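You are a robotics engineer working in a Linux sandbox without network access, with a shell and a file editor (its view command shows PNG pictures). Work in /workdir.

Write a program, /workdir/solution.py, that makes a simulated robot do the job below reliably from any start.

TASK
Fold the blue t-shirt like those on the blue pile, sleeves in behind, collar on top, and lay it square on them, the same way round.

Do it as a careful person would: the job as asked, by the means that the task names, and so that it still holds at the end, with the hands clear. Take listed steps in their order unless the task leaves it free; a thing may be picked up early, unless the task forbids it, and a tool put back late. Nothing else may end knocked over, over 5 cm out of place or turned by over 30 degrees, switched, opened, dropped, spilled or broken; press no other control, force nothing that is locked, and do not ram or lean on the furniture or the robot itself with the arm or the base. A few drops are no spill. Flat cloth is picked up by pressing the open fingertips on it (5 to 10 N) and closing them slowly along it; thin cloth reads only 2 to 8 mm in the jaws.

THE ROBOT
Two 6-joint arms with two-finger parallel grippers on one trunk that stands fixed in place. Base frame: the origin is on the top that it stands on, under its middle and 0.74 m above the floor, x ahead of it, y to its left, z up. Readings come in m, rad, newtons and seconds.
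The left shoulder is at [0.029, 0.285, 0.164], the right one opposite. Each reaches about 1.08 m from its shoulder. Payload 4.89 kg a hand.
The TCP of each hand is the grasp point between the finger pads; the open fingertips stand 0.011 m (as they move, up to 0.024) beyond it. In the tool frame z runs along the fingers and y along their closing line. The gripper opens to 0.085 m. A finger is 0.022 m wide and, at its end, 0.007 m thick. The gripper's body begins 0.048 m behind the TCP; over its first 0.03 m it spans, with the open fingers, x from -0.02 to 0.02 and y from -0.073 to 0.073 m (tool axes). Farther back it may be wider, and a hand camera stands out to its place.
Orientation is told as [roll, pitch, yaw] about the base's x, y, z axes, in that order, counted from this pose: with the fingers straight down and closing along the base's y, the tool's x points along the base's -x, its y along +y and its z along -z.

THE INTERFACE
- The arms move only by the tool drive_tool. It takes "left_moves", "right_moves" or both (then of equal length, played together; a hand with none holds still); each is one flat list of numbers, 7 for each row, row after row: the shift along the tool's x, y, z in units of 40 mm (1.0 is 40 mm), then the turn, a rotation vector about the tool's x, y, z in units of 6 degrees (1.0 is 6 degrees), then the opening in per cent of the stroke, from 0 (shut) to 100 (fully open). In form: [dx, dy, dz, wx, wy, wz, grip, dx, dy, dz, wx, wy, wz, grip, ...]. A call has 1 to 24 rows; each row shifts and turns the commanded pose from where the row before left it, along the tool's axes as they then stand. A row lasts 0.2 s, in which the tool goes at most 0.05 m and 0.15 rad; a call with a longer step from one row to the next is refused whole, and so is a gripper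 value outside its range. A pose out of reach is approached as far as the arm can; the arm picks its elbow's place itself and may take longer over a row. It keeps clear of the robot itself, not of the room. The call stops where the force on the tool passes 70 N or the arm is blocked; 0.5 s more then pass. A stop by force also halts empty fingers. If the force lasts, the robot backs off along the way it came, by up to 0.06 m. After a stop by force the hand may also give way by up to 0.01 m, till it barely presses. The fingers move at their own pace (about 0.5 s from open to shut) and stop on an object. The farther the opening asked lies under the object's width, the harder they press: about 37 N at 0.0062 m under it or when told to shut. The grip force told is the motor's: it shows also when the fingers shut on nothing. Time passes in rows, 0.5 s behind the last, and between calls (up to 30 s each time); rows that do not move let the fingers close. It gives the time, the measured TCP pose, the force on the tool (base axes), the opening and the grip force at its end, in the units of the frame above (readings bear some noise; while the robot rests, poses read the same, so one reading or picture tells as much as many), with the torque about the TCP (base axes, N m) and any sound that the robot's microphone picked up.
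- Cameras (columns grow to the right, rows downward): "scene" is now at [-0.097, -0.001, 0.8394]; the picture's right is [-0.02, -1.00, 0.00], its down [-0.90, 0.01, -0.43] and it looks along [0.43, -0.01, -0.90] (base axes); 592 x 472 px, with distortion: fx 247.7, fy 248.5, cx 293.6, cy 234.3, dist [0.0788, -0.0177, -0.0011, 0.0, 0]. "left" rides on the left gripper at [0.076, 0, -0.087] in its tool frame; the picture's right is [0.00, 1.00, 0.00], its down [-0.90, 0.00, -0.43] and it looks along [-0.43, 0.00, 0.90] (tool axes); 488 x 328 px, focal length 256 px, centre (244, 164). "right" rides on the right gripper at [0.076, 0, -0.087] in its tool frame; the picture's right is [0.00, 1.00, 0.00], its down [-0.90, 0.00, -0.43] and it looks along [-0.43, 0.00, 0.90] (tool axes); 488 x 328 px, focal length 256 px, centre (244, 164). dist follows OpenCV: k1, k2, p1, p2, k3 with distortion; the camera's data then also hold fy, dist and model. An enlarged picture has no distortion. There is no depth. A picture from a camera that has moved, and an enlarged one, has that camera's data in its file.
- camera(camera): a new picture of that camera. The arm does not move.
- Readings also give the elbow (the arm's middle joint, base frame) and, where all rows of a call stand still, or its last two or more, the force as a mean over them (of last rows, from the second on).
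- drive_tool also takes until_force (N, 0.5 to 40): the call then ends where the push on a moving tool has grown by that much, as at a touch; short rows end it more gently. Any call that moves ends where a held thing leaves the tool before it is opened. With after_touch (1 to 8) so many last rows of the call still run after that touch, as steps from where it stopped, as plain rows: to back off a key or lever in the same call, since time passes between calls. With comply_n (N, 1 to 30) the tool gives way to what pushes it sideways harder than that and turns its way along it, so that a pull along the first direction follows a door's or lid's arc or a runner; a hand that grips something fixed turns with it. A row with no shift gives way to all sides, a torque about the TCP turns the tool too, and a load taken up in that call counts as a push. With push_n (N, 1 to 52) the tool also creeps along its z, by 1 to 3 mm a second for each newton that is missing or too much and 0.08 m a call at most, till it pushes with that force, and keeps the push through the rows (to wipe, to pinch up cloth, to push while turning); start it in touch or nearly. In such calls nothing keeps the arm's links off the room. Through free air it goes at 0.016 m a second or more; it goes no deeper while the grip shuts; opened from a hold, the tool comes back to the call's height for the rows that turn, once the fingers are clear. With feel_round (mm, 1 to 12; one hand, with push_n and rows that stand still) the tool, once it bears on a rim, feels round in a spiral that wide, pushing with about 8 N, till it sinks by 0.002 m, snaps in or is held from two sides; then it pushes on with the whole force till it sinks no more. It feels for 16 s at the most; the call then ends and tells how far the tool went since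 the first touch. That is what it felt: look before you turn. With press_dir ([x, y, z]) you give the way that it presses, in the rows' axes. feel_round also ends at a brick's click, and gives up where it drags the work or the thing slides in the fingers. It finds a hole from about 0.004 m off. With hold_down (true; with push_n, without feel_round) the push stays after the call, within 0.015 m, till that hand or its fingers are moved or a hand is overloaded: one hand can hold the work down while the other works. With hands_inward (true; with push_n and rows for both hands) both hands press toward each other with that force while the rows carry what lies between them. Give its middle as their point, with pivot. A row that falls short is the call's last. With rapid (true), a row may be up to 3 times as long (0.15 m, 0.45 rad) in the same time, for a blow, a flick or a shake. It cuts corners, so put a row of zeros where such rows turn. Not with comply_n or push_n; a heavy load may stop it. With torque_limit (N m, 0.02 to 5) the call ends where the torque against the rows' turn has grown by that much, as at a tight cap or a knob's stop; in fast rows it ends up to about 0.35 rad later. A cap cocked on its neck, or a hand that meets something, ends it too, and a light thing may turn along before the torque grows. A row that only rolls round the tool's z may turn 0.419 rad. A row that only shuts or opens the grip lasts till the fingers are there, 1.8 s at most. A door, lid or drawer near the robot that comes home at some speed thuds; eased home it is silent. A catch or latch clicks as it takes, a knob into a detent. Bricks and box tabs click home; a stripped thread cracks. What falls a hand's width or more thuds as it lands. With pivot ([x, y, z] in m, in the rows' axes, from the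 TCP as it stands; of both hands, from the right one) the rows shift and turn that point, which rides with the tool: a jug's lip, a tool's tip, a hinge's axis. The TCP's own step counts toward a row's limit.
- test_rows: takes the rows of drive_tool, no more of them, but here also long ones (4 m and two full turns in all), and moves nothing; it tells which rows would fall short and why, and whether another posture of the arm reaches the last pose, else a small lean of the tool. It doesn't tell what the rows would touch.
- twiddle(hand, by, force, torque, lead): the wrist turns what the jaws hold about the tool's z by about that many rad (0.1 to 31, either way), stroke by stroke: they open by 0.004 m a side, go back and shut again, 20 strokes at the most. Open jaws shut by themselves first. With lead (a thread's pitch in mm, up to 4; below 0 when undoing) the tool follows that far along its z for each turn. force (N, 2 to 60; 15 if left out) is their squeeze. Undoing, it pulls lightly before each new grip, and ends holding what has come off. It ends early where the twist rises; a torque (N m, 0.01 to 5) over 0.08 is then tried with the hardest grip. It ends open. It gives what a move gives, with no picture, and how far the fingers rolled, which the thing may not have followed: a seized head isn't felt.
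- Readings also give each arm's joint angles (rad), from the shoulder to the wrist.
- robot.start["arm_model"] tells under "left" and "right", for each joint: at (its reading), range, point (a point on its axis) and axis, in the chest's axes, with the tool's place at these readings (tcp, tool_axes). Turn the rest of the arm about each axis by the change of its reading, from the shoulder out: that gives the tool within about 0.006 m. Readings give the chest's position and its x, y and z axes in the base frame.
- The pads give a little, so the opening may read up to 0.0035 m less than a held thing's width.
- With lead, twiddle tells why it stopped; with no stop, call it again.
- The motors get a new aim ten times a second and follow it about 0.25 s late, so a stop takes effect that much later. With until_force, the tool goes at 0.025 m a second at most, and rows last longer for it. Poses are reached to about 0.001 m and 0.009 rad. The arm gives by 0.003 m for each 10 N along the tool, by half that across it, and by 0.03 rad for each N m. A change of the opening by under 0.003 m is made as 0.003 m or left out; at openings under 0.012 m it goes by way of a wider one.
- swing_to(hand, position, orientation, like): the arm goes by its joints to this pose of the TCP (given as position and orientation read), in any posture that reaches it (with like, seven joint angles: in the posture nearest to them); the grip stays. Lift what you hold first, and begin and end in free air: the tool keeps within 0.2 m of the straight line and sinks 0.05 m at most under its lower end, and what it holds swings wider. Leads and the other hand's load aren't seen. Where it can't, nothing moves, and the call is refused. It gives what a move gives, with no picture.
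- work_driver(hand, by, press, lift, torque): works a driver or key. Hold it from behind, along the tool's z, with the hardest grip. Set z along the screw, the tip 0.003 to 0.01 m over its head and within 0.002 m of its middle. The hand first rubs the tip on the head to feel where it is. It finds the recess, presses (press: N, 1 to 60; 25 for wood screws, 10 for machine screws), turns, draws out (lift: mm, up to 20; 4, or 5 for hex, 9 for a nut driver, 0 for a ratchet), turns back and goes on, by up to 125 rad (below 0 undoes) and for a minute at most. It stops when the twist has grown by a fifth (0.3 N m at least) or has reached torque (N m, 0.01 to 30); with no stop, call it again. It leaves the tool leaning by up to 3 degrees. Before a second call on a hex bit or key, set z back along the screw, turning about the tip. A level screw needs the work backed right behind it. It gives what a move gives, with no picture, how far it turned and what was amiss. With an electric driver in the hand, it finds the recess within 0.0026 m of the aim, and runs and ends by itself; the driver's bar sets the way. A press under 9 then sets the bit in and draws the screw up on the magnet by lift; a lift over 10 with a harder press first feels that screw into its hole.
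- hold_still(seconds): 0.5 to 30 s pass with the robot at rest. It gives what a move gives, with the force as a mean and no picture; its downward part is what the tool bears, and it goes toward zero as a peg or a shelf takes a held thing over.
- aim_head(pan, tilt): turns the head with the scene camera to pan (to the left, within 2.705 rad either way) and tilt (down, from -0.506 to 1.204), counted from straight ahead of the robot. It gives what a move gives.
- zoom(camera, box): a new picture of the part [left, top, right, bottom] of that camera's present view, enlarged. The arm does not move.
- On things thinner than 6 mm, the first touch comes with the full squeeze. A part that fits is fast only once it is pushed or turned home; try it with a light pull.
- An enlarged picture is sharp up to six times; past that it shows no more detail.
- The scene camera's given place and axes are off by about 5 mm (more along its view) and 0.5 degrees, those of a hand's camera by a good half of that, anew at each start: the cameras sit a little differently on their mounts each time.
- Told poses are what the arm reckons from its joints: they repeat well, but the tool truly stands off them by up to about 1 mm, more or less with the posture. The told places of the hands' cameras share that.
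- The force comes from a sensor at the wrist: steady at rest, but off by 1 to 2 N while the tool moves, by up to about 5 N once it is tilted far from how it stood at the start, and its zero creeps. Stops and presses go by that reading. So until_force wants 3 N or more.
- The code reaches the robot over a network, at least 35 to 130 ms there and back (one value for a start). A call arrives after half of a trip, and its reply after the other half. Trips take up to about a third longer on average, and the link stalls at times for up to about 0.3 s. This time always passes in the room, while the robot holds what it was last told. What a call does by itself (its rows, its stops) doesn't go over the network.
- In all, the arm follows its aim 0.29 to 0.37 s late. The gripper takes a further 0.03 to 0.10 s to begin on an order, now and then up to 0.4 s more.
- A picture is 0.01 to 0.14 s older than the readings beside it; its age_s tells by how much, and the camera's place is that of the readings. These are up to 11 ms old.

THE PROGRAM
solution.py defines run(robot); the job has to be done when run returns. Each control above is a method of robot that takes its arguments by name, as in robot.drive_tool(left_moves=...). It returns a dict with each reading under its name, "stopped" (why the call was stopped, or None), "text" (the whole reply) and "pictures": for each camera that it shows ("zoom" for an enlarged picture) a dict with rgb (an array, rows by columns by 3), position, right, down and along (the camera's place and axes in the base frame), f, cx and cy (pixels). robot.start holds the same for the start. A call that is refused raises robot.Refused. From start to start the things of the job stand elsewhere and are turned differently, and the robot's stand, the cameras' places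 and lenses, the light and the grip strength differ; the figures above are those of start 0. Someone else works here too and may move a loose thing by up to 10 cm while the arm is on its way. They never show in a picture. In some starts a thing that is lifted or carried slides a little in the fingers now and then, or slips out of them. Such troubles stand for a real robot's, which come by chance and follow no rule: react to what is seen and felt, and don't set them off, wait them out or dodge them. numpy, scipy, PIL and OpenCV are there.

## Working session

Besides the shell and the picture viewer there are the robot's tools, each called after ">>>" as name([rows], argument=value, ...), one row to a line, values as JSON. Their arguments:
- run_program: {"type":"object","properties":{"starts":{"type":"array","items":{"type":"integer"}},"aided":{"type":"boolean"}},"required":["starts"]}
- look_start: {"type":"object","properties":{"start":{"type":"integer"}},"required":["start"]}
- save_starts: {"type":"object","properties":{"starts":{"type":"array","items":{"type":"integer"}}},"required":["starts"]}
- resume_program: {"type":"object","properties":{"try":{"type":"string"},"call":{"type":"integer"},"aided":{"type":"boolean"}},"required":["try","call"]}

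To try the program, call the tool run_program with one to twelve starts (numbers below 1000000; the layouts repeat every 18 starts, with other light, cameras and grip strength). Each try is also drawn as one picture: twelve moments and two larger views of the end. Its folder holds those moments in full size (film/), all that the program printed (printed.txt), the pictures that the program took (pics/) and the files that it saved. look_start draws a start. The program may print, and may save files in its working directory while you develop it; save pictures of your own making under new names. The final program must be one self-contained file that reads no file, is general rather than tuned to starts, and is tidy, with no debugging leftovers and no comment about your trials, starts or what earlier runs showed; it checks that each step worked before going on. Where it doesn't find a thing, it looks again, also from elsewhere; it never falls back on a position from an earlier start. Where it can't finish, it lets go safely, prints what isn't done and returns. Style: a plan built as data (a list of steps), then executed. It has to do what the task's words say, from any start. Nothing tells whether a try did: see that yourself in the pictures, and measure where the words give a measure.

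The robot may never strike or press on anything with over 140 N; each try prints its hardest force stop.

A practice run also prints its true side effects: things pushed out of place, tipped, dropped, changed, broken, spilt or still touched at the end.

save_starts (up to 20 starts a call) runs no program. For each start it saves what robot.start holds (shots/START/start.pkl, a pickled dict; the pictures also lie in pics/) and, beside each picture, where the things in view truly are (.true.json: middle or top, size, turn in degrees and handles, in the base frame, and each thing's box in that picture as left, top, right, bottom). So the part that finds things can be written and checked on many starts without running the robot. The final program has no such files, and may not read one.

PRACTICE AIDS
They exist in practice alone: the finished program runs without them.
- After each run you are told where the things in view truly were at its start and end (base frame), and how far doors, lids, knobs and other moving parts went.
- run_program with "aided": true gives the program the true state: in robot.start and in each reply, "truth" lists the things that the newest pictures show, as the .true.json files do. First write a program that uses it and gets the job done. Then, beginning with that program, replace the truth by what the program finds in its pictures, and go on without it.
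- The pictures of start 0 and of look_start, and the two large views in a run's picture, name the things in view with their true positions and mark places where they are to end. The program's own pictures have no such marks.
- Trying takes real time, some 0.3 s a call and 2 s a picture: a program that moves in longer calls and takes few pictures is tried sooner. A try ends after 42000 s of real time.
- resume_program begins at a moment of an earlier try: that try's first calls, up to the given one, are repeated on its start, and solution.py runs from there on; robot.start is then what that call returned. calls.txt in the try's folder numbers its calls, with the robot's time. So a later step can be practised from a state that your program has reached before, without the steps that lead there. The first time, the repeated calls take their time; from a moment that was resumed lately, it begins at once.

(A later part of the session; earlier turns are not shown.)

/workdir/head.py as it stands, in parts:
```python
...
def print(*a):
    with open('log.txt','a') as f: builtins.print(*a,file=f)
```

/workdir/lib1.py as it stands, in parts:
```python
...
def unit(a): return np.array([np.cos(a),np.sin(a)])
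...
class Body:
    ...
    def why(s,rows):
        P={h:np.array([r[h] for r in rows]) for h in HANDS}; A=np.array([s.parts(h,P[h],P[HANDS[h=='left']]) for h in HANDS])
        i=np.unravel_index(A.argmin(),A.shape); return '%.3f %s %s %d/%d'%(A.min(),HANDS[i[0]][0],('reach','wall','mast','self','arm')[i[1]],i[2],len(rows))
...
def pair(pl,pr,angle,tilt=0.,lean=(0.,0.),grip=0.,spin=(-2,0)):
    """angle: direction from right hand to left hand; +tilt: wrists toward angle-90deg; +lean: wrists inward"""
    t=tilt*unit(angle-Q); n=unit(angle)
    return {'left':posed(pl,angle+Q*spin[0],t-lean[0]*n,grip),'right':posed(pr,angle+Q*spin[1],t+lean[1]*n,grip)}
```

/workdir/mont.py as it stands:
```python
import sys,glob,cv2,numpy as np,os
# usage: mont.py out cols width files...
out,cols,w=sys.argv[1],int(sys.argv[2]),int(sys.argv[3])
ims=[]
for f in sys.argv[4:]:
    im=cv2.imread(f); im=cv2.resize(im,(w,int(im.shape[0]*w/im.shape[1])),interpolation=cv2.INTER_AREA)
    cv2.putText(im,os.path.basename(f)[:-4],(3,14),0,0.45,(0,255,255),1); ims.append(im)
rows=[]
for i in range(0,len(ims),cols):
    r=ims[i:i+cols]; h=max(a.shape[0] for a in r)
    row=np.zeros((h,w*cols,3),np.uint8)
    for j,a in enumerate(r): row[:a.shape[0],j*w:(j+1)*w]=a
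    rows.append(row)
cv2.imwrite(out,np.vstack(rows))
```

View /workdir/my/m2.png

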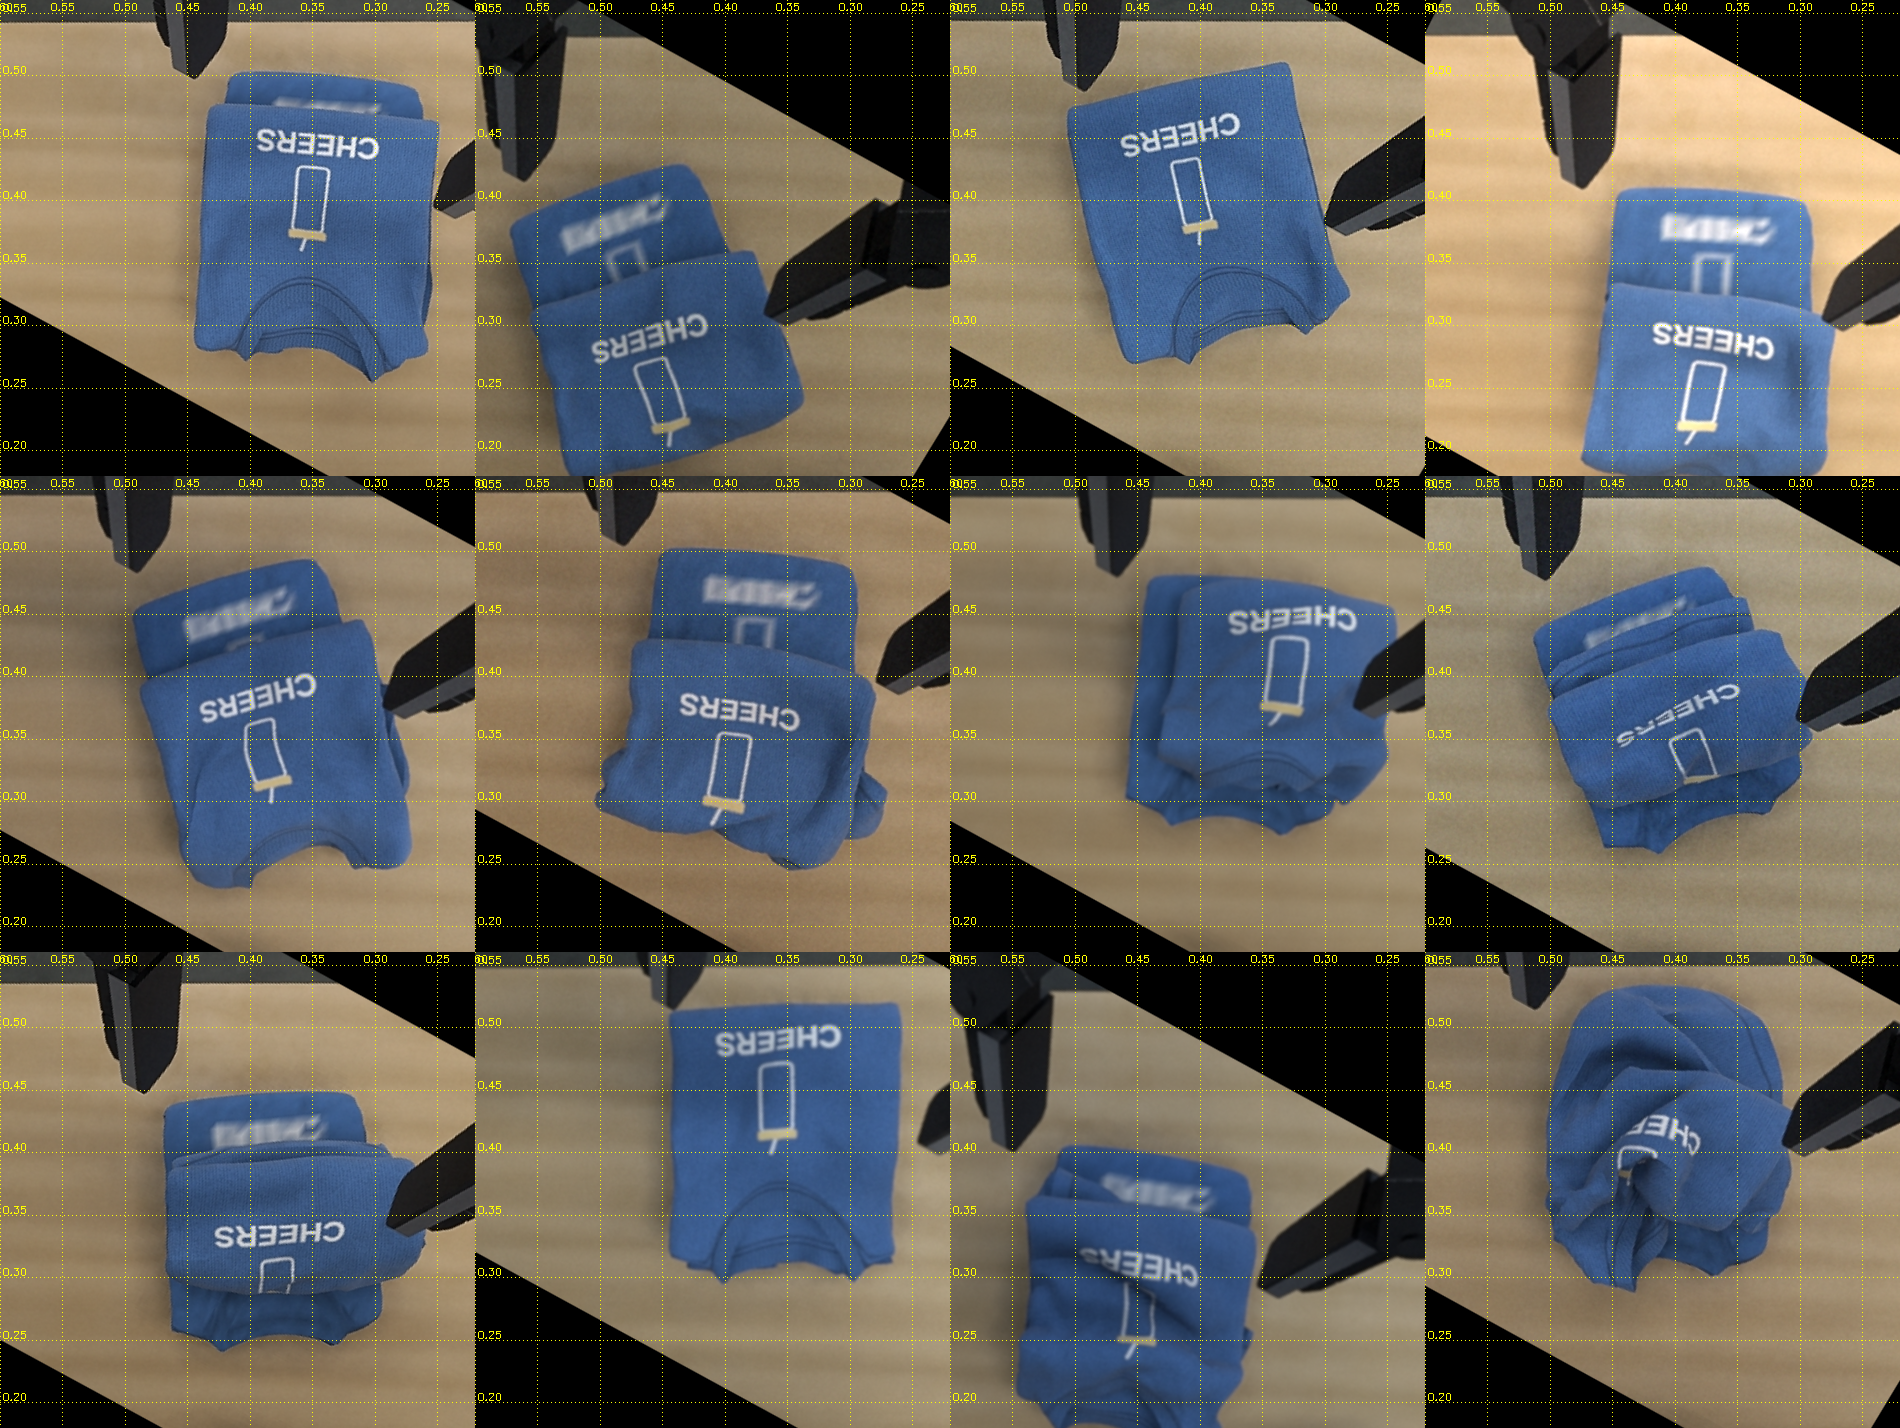

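View /workdir/my/m.png

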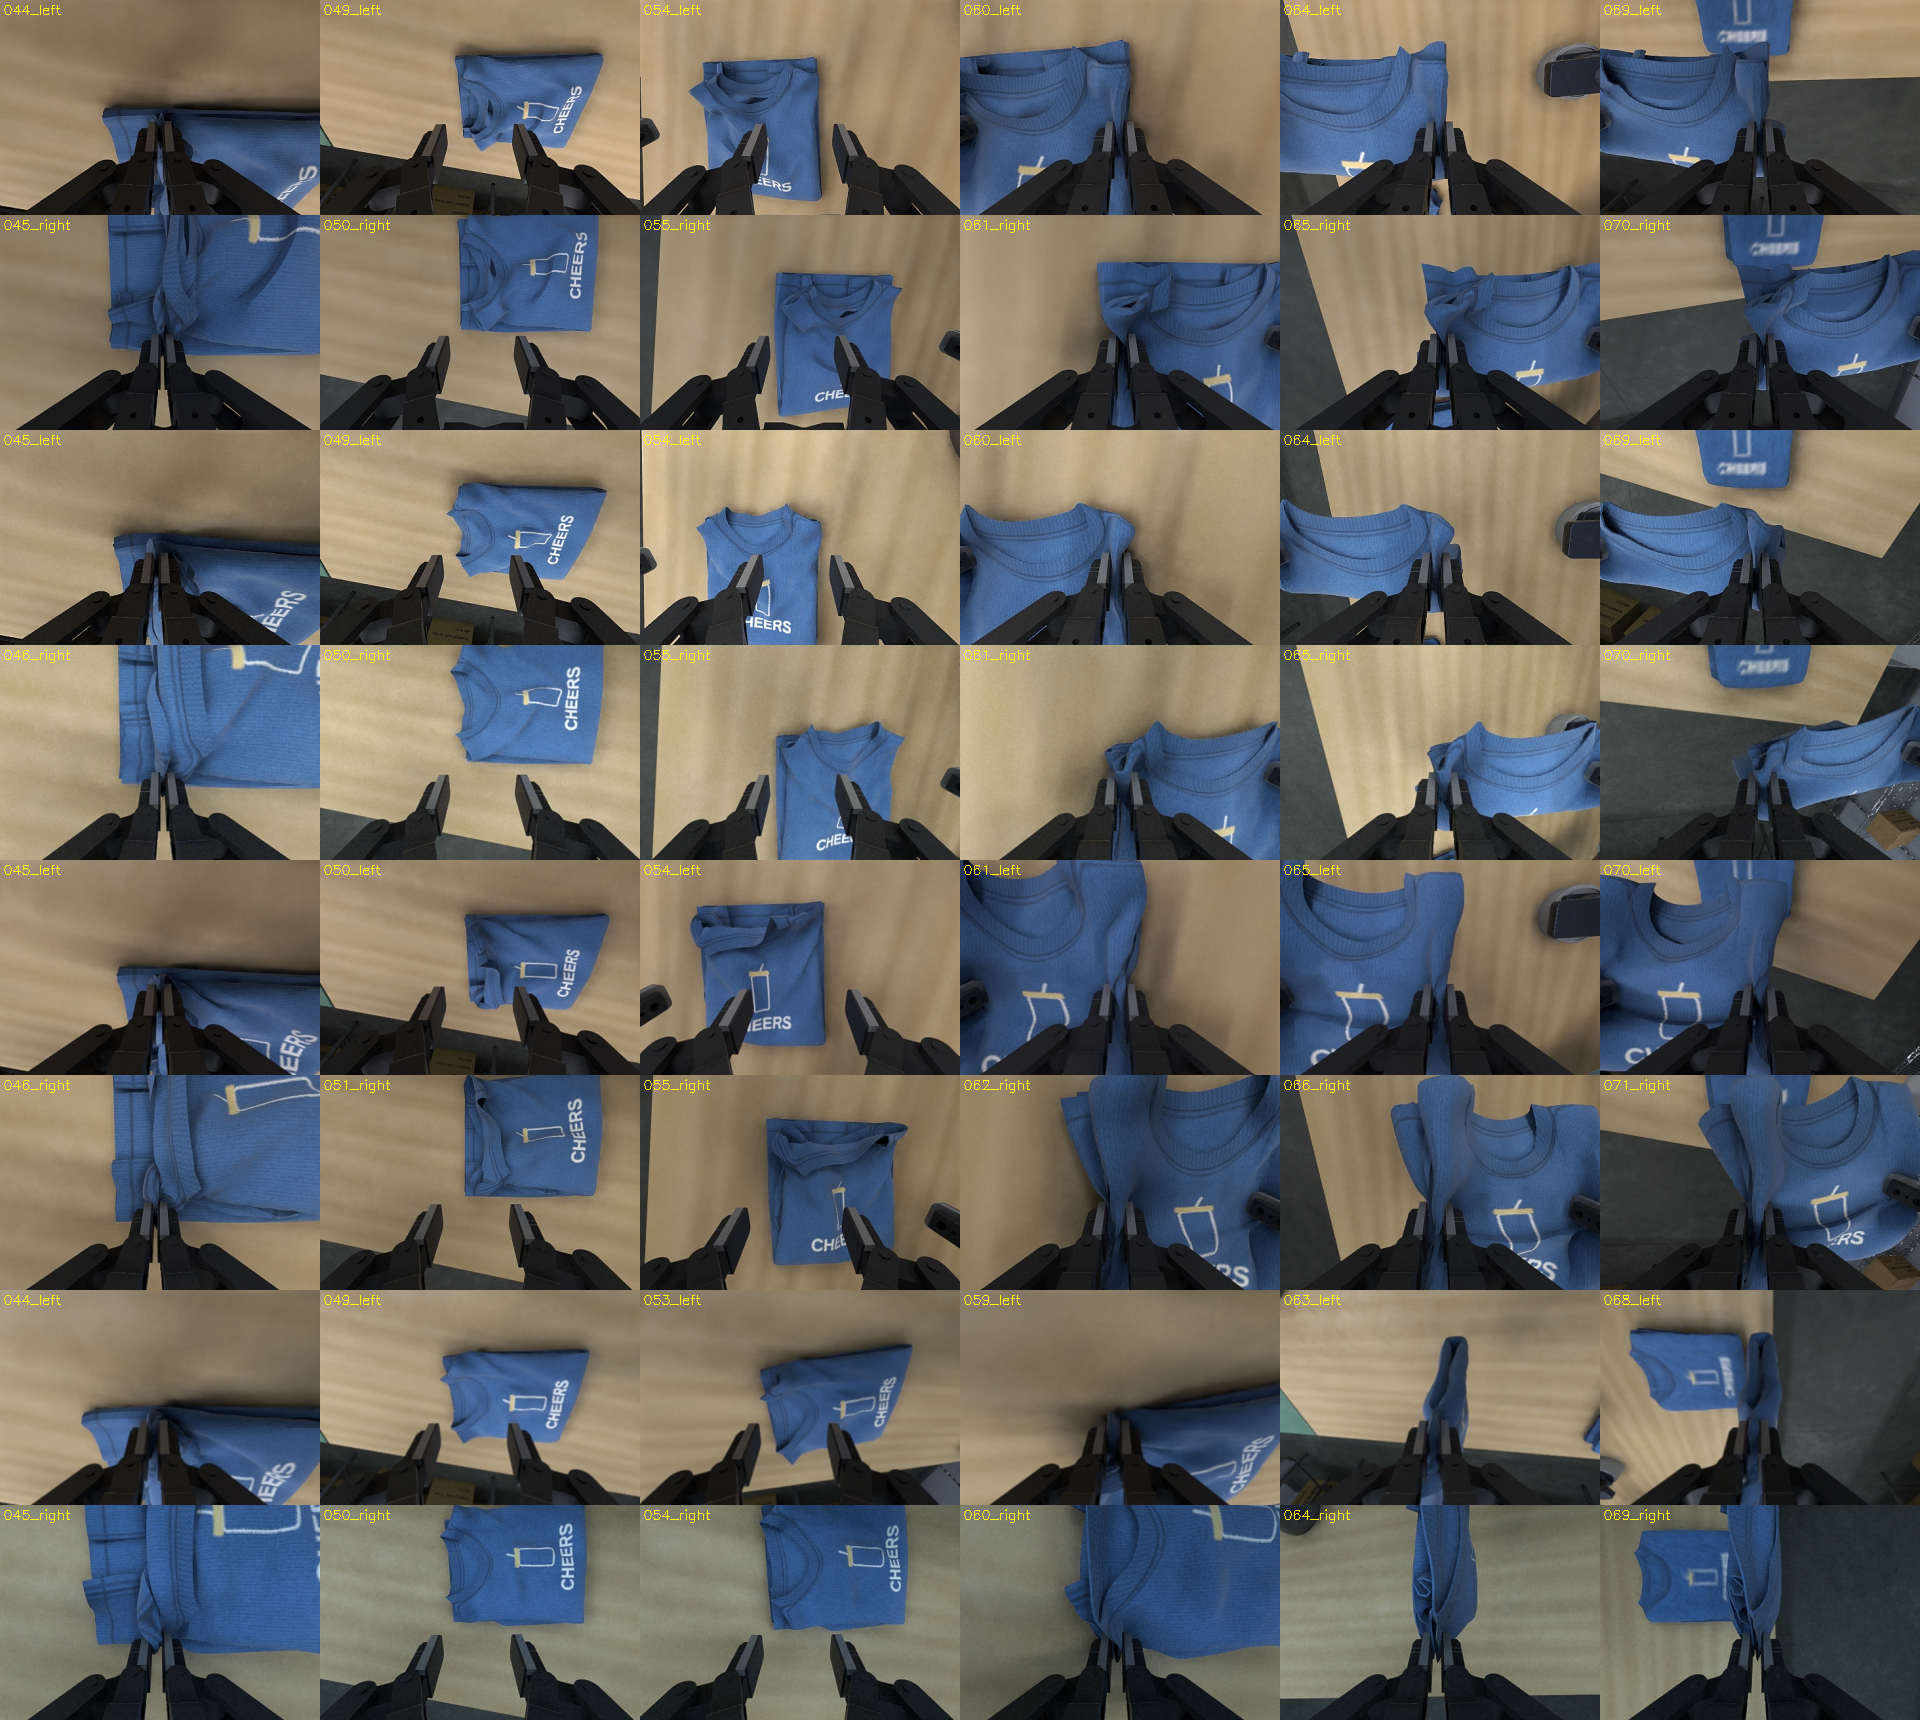

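```bash
cd /workdir && grep -h 'T end' runs/007_start{0,2,9}/log.txt | sed 's/.*top/top/'; grep -h 'T B' runs/007_start{0,2,9}/log.txt | sed 's/.*top/top/';  grep -h 'T A' runs/007_start{0,2,9}/log.txt | sed 's/.*top/top/'; grep -h 'T C' runs/007_start{0,2,9}/log.txt | sed 's/.*top/top/'; python mont.py my/m.png 4 480 $(for s in 0 8; do ./P 007 left 3 $s; ./P 007 left 4 $s; ./P 007 right 4 $s;  ./P 007 left 5 $s; done; for s in 1 9; do ./P 007 right 6 $s; ./P 007 left 7 $s; ./P 007 right 7 $s; ./P 007 right 8 $s; done;  ./P 007 right 11 9; ./P 007 right 12 9; ./P 007 right 14 9; ./P 007 left 14 9)
```

```text
top 0.082 [([0.402, 0.343], 85.0)]
top 0.082 [([0.394, 0.398], 103.0)]
top 0.077 [([0.405, 0.357], 88.0)]
top 0.04 [([0.402, 0.343], 85.0)]
top 0.041 [([0.394, 0.398], 103.0)]
top 0.034 [([0.405, 0.357], 88.0)]
top 0.022 [([0.402, 0.343], 85.0)]
top 0.024 [([0.394, 0.398], 103.0)]
top 0.023 [([0.405, 0.357], 88.0)]
top 0.051 []
top 0.041 []
top 0.049 []
```

View /workdir/my/m.png

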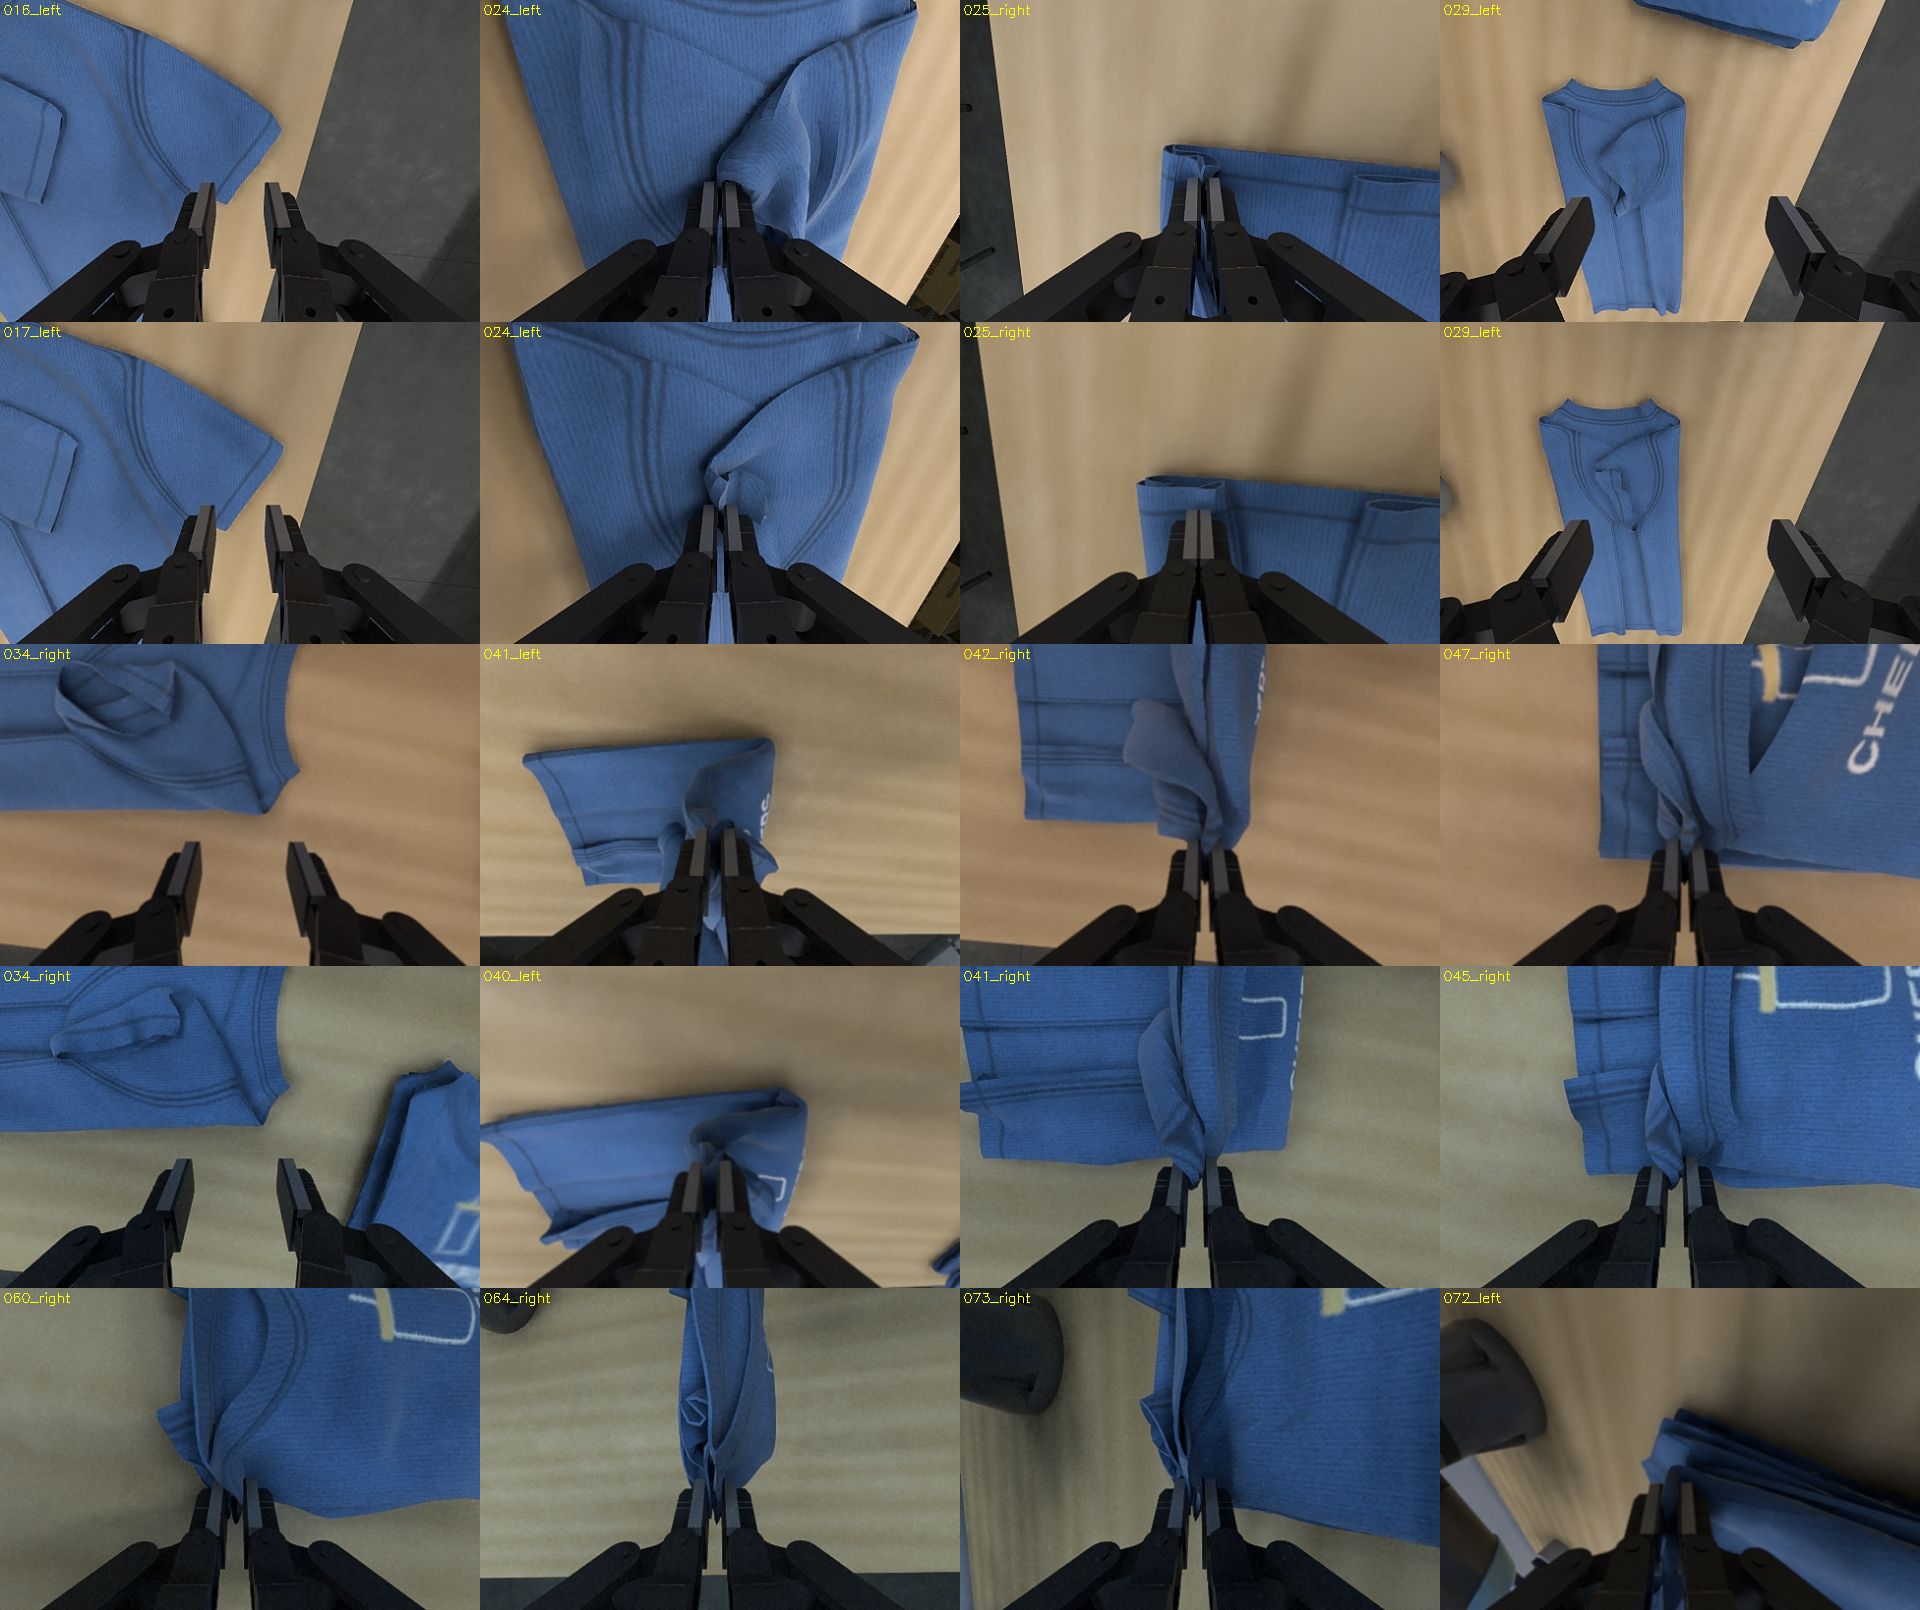

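```bash
cd /workdir && cat > r4.py <<'E'
import pickle,json,numpy as np,itertools
exec(open('lib1.py').read())
S=pickle.load(open(f'shots/0/start.pkl','rb')); E=Body(S)
def short(w): 
    s=E.why([w]).split(); return '%4d %s%s'%(1000*float(s[0]),s[1],s[2][:2])
for m,ycs in((1,(-0.02,)),(-1,(-0.08,-0.12))):
  for yc,xc,d in itertools.product(ycs,(0.36,0.39,0.42),(-20,-10,0,10,20)):
    a=-m*Q+np.radians(d); ex,n=unit(a),unit(a+m*Q); o=np.array([xc,yc])-0.215*ex
    P=lambda s,u,z=0:np.r_[o+s*ex+u*n,z]
    xm=max(P(0,0.1)[0],P(0.43,0.1)[0],P(0.52,0.1)[0])
    if xm>0.56: continue
    def L(u,z,t): return pair(*[P(.022,u,z),P(.418,u,z)][::m],a+np.pi*(m>0),t)
    def Cc(s,z,t,l=(0,-0.25)): return pair(P(s,0.072*m,z),P(s,-0.072*m,z),a+Q,t,l[::m],0,(0,0) if m>0 else (-2,-2))
    W={'top':L(.125,.376,0),'rev':L(-.125,.186,0),'end':L(.09,.016,.5),'pin':Cc(.22,0,0),'up':Cc(.22,.17,0),'fw':Cc(.42,.16,0),'e0':Cc(.5,.02,0),'e3':Cc(.5,.02,.3),'e5':Cc(.5,.02,.5),'D':Cc(.28,0,-.2,(-.2,-.3))}
    print(m,yc,xc,'%3d'%d,'%.2f'%xm,*['%s%s|'%(k,short(w)) for k,w in W.items()])
E
python r4.py
```

```text
1 -0.02 0.36 -20 0.53 top  90 rwa| rev -64 rwa| end 178 lwa| pin  20 lar| up  20 lar| fw -55 rwa| e0 -93 rwa| e3-118 rwa| e5 -88 rwa| D  71 rar|
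1 -0.02 0.36 -10 0.50 top 129 rwa| rev -78 rwa| end 180 rma| pin  34 lar| up  34 lar| fw -73 rwa| e0 -89 rwa| e3 -88 rse| e5 -81 rse| D  71 rar|
1 -0.02 0.36   0 0.46 top 166 rwa| rev -70 rwa| end 180 rma| pin  41 lar| up  41 lar| fw -68 rwa| e0 -23 rre| e3 -67 rwa| e5 -76 rma| D  71 rar|
1 -0.02 0.36  10 0.51 top 137 lwa| rev -43 rwa| end 180 lma| pin  41 lar| up  41 lar| fw -38 rwa| e0   6 rse| e3   8 rre| e5 -23 lre| D  71 rar|
1 -0.02 0.36  20 0.56 top  99 lwa| rev -16 lwa| end 180 lma| pin  41 lar| up  41 lar| fw   6 rwa| e0  41 lar| e3  23 lre| e5 -31 lre| D  71 rar|
1 -0.02 0.39 -20 0.56 top 119 rwa| rev -50 rwa| end 180 lwa| pin  18 lar| up  18 lar| fw -41 rwa| e0 -45 rwa| e3 -84 rwa| e5 -82 rse| D  71 rar|
1 -0.02 0.39 -10 0.53 top 158 rwa| rev -56 rwa| end 180 rma| pin  31 lar| up  31 lar| fw -50 rwa| e0 -19 rre| e3-109 rwa| e5 -71 rse| D  71 rar|
1 -0.02 0.39   0 0.49 top 180 rma| rev -42 rwa| end 180 rma| pin  41 lar| up  41 lar| fw -36 rwa| e0  -3 rre| e3 -20 rre| e5 -20 lre| D  71 rar|
1 -0.02 0.39  10 0.54 top 165 lwa| rev -15 lwa| end 180 lma| pin  41 lar| up  41 lar| fw  -2 rwa| e0  30 rse| e3  15 lre| e5 -37 lre| D  71 rar|
1 -0.02 0.42 -10 0.56 top 163 lre| rev -31 rwa| end 181 rma| pin  28 lar| up  28 lar| fw -22 rwa| e0  -1 rre| e3 -73 rwa| e5 -37 rse| D  71 rar|
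1 -0.02 0.42   0 0.52 top 180 rma| rev -12 rwa| end 180 rma| pin  41 lar| up  41 lar| fw  -2 rwa| e0  19 rse| e3  -2 rre| e5 -33 lre| D  71 rar|
-1 -0.08 0.36 -20 0.56 top  89 rwa| rev-112 rwa| end 167 lwa| pin  41 rar| up  41 rar| fw  41 rar| e0  41 rar| e3  41 rar| e5  41 rar| D  71 lar|
-1 -0.08 0.36 -10 0.51 top 129 rwa| rev-113 rwa| end 175 lwa| pin  41 rar| up  41 rar| fw  29 lwa| e0  41 rar| e3  21 lse| e5   8 lre| D  71 lar|
-1 -0.08 0.36   0 0.46 top 165 rwa| rev -89 rwa| end 181 rma| pin  33 lar| up  33 lar| fw  17 lwa| e0  37 lse| e3 -22 lre| e5 -49 lre| D  71 lar|
-1 -0.08 0.36  10 0.50 top 147 lwa| rev -56 rwa| end 180 rma| pin  20 lar| up  20 lar| fw  20 lwa| e0  39 lse| e3 -41 lre| e5-175 lwa| D  71 lar|
-1 -0.08 0.36  20 0.53 top 109 lwa| rev -20 rwa| end 180 rma| pin  11 lar| up  11 lar| fw  34 lwa| e0  41 rar| e3 -27 lre| e5 -91 lre| D  64 rar|
-1 -0.08 0.39 -10 0.54 top 158 rwa| rev -85 rwa| end 177 lwa| pin  41 rar| up  41 rar| fw  41 rar| e0  41 rar| e3  41 rar| e5  34 lse| D  71 lar|
-1 -0.08 0.39   0 0.49 top 177 lwa| rev -58 rwa| end 181 rma| pin  31 lar| up  31 lar| fw  36 lwa| e0  41 rar| e3  -1 lse| e5 -31 lre| D  71 lar|
-1 -0.08 0.39  10 0.53 top 174 lwa| rev -23 rwa| end 180 rma| pin  18 lar| up  18 lar| fw  34 lwa| e0  41 rar| e3 -26 lre| e5 -73 lse| D  71 lar|
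-1 -0.08 0.39  20 0.56 top 135 lwa| rev  15 rwa| end 180 rma| pin   9 lar| up   9 lar| fw  34 lar| e0  41 rar| e3 -19 lre| e5 -84 lre| D  68 rar|
-1 -0.08 0.42   0 0.52 top 174 lre| rev -25 rwa| end 181 rma| pin  29 lar| up  29 lar| fw  41 rar| e0  41 rar| e3  23 lse| e5  -5 lse| D  71 lar|
-1 -0.08 0.42  10 0.56 top 180 rma| rev  11 rwa| end 180 rma| pin  16 lar| up  16 lar| fw  41 rar| e0  41 rar| e3  -6 lre| e5 -56 lre| D  71 lar|
-1 -0.12 0.36 -20 0.56 top  80 rwa| rev-140 rwa| end 160 lwa| pin  41 rar| up  41 rar| fw  41 rar| e0  41 rar| e3  41 rar| e5  41 rar| D  71 lar|
-1 -0.12 0.36 -10 0.51 top 119 rwa| rev-120 rwa| end 166 lwa| pin  41 rar| up  41 rar| fw  41 rar| e0  41 rar| e3  39 lse| e5  17 lse| D  71 lar|
-1 -0.12 0.36   0 0.46 top 158 rwa| rev-103 rwa| end 173 lwa| pin  26 lar| up  26 lar| fw  41 rar| e0  41 rar| e3   2 lse| e5 -41 lre| D  71 lar|
-1 -0.12 0.36  10 0.50 top 160 lwa| rev -71 rwa| end 178 lwa| pin  15 lar| up  15 lar| fw  41 rar| e0  41 rar| e3  -9 lre| e5 -70 lre| D  71 lar|
-1 -0.12 0.36  20 0.53 top 122 lwa| rev -31 rwa| end 180 rma| pin   8 lar| up   8 lar| fw  33 lar| e0  41 rar| e3  12 lse| e5 -48 lre| D  51 rar|
-1 -0.12 0.39 -10 0.54 top 145 lre| rev -92 rwa| end 169 lwa| pin  39 lar| up  39 lar| fw  41 rar| e0  41 rar| e3  41 rar| e5  41 rar| D  71 lar|
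-1 -0.12 0.39   0 0.49 top 167 lwa| rev -73 rwa| end 175 lwa| pin  24 lar| up  24 lar| fw  41 rar| e0  41 rar| e3  23 lse| e5 -16 lre| D  71 lar|
-1 -0.12 0.39  10 0.53 top 167 lwa| rev -39 rwa| end 180 lwa| pin  13 lar| up  13 lar| fw  41 rar| e0  41 rar| e3   6 lre| e5 -51 lre| D  71 lar|
-1 -0.12 0.39  20 0.56 top 147 lwa| rev   3 rwa| end 180 rma| pin   7 lar| up   7 lar| fw  29 lar| e0  41 lar| e3  19 lse| e5 -40 lre| D  55 rar|
-1 -0.12 0.42   0 0.52 top 158 lre| rev -39 rwa| end 177 lwa| pin  22 lar| up  22 lar| fw  41 rar| e0  41 rar| e3  41 rar| e5  11 lse| D  71 lar|
-1 -0.12 0.42  10 0.56 top 171 lwa| rev  -4 rwa| end 181 rma| pin  12 lar| up  12 lar| fw  39 lar| e0  41 rar| e3  24 lse| e5 -29 lre| D  71 lar|
```

```bash
cd /workdir && for i in 0 2 4 9; do awk '{if($4=="drive_tool") printf "%.1f ", $2-p; p=$2} END{print ""}' runs/007_start$i/calls.txt; done; grep -h pinch runs/007_start{0,9}/log.txt
```

```text
6.0 1.3 12.1 4.7 4.9 2.9 1.7 1.3 7.2 3.5 2.7 3.3 1.2 2.9 2.6 1.8 2.1 3.5 1.3 8.8 3.3 3.8 3.2 2.0 1.7 
5.5 1.5 2.7 3.9 4.3 2.9 1.7 1.3 7.3 3.5 2.7 3.3 1.3 7.7 3.5 2.3 2.1 3.5 1.3 8.5 2.9 3.7 3.4 2.6 2.1 
5.6 1.3 12.6 4.0 4.2 3.0 1.8 1.3 7.4 3.7 2.7 3.2 1.4 3.4 3.1 2.4 2.2 3.7 1.4 10.0 3.1 4.8 3.3 2.2 2.3 
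6.1 1.5 4.9 4.1 4.1 2.9 1.7 1.3 7.3 3.5 2.7 3.3 1.3 7.7 2.7 1.9 2.1 1.4 2.4 8.1 3.6 3.5 3.3 2.1 3.2 
pinchA lean 0.0 t=19.5 (714) | [0.14, 0.046, 0.0] F[1, -1, 8] g4.4 | [0.531, -0.016, 0.0] F[1, 0, 7] g3.6
pinchB t=42.6 (1461) | [0.495, 0.086, 0.0] F[1, 1, 7] g2.3 | [0.468, -0.224, 0.001] F[2, 0, 6] g2.9
pinchC t=56.8 (1851) | [0.212, 0.105, 0.002] F[0, 3, 8] g3.9 | [0.367, 0.129, 0.002] F[-1, 2, 7] g2.3
pinchD t=77.9 (3013) | [0.261, -0.219, 0.005] F[4, 2, 9] g6.8 | [0.414, -0.195, 0.006] F[-5, -1, 10] g6.0
   T pinchD [[0.389, -0.259, 0.018], [0.333, -0.268, 0.011], [0.39, -0.184, 0.008], [0.342, -0.147, 0.004]] neck [0.349, -0.249, 0.012] top 0.037 []
pinchA lean 0.2 t=12.6 (463) | [0.101, 0.054, 0.002] F[2, 0, 5] g3.3 | [0.498, 0.056, -0.0] F[-1, 0, 8] g3.9
pinchB t=34.5 (1510) | [0.488, 0.089, 0.0] F[2, 0, 7] g3.6 | [0.454, -0.226, 0.0] F[1, -1, 8] g4.8
pinchC t=53.5 (2227) | [0.211, 0.093, 0.002] F[-1, 2, 7] g6.9 | [0.365, 0.115, 0.002] F[-1, 2, 7] g8.1
pinchD t=72.9 (3206) | [0.263, -0.235, 0.002] F[-1, -2, 8] g8.4 | [0.406, -0.214, 0.003] F[1, -3, 9] g7.5
   T pinchD [[0.379, -0.25, 0.024], [0.321, -0.259, 0.021], [0.379, -0.176, 0.021], [0.322, -0.147, 0.005]] neck [0.334, -0.246, 0.036] top 0.05 []
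```

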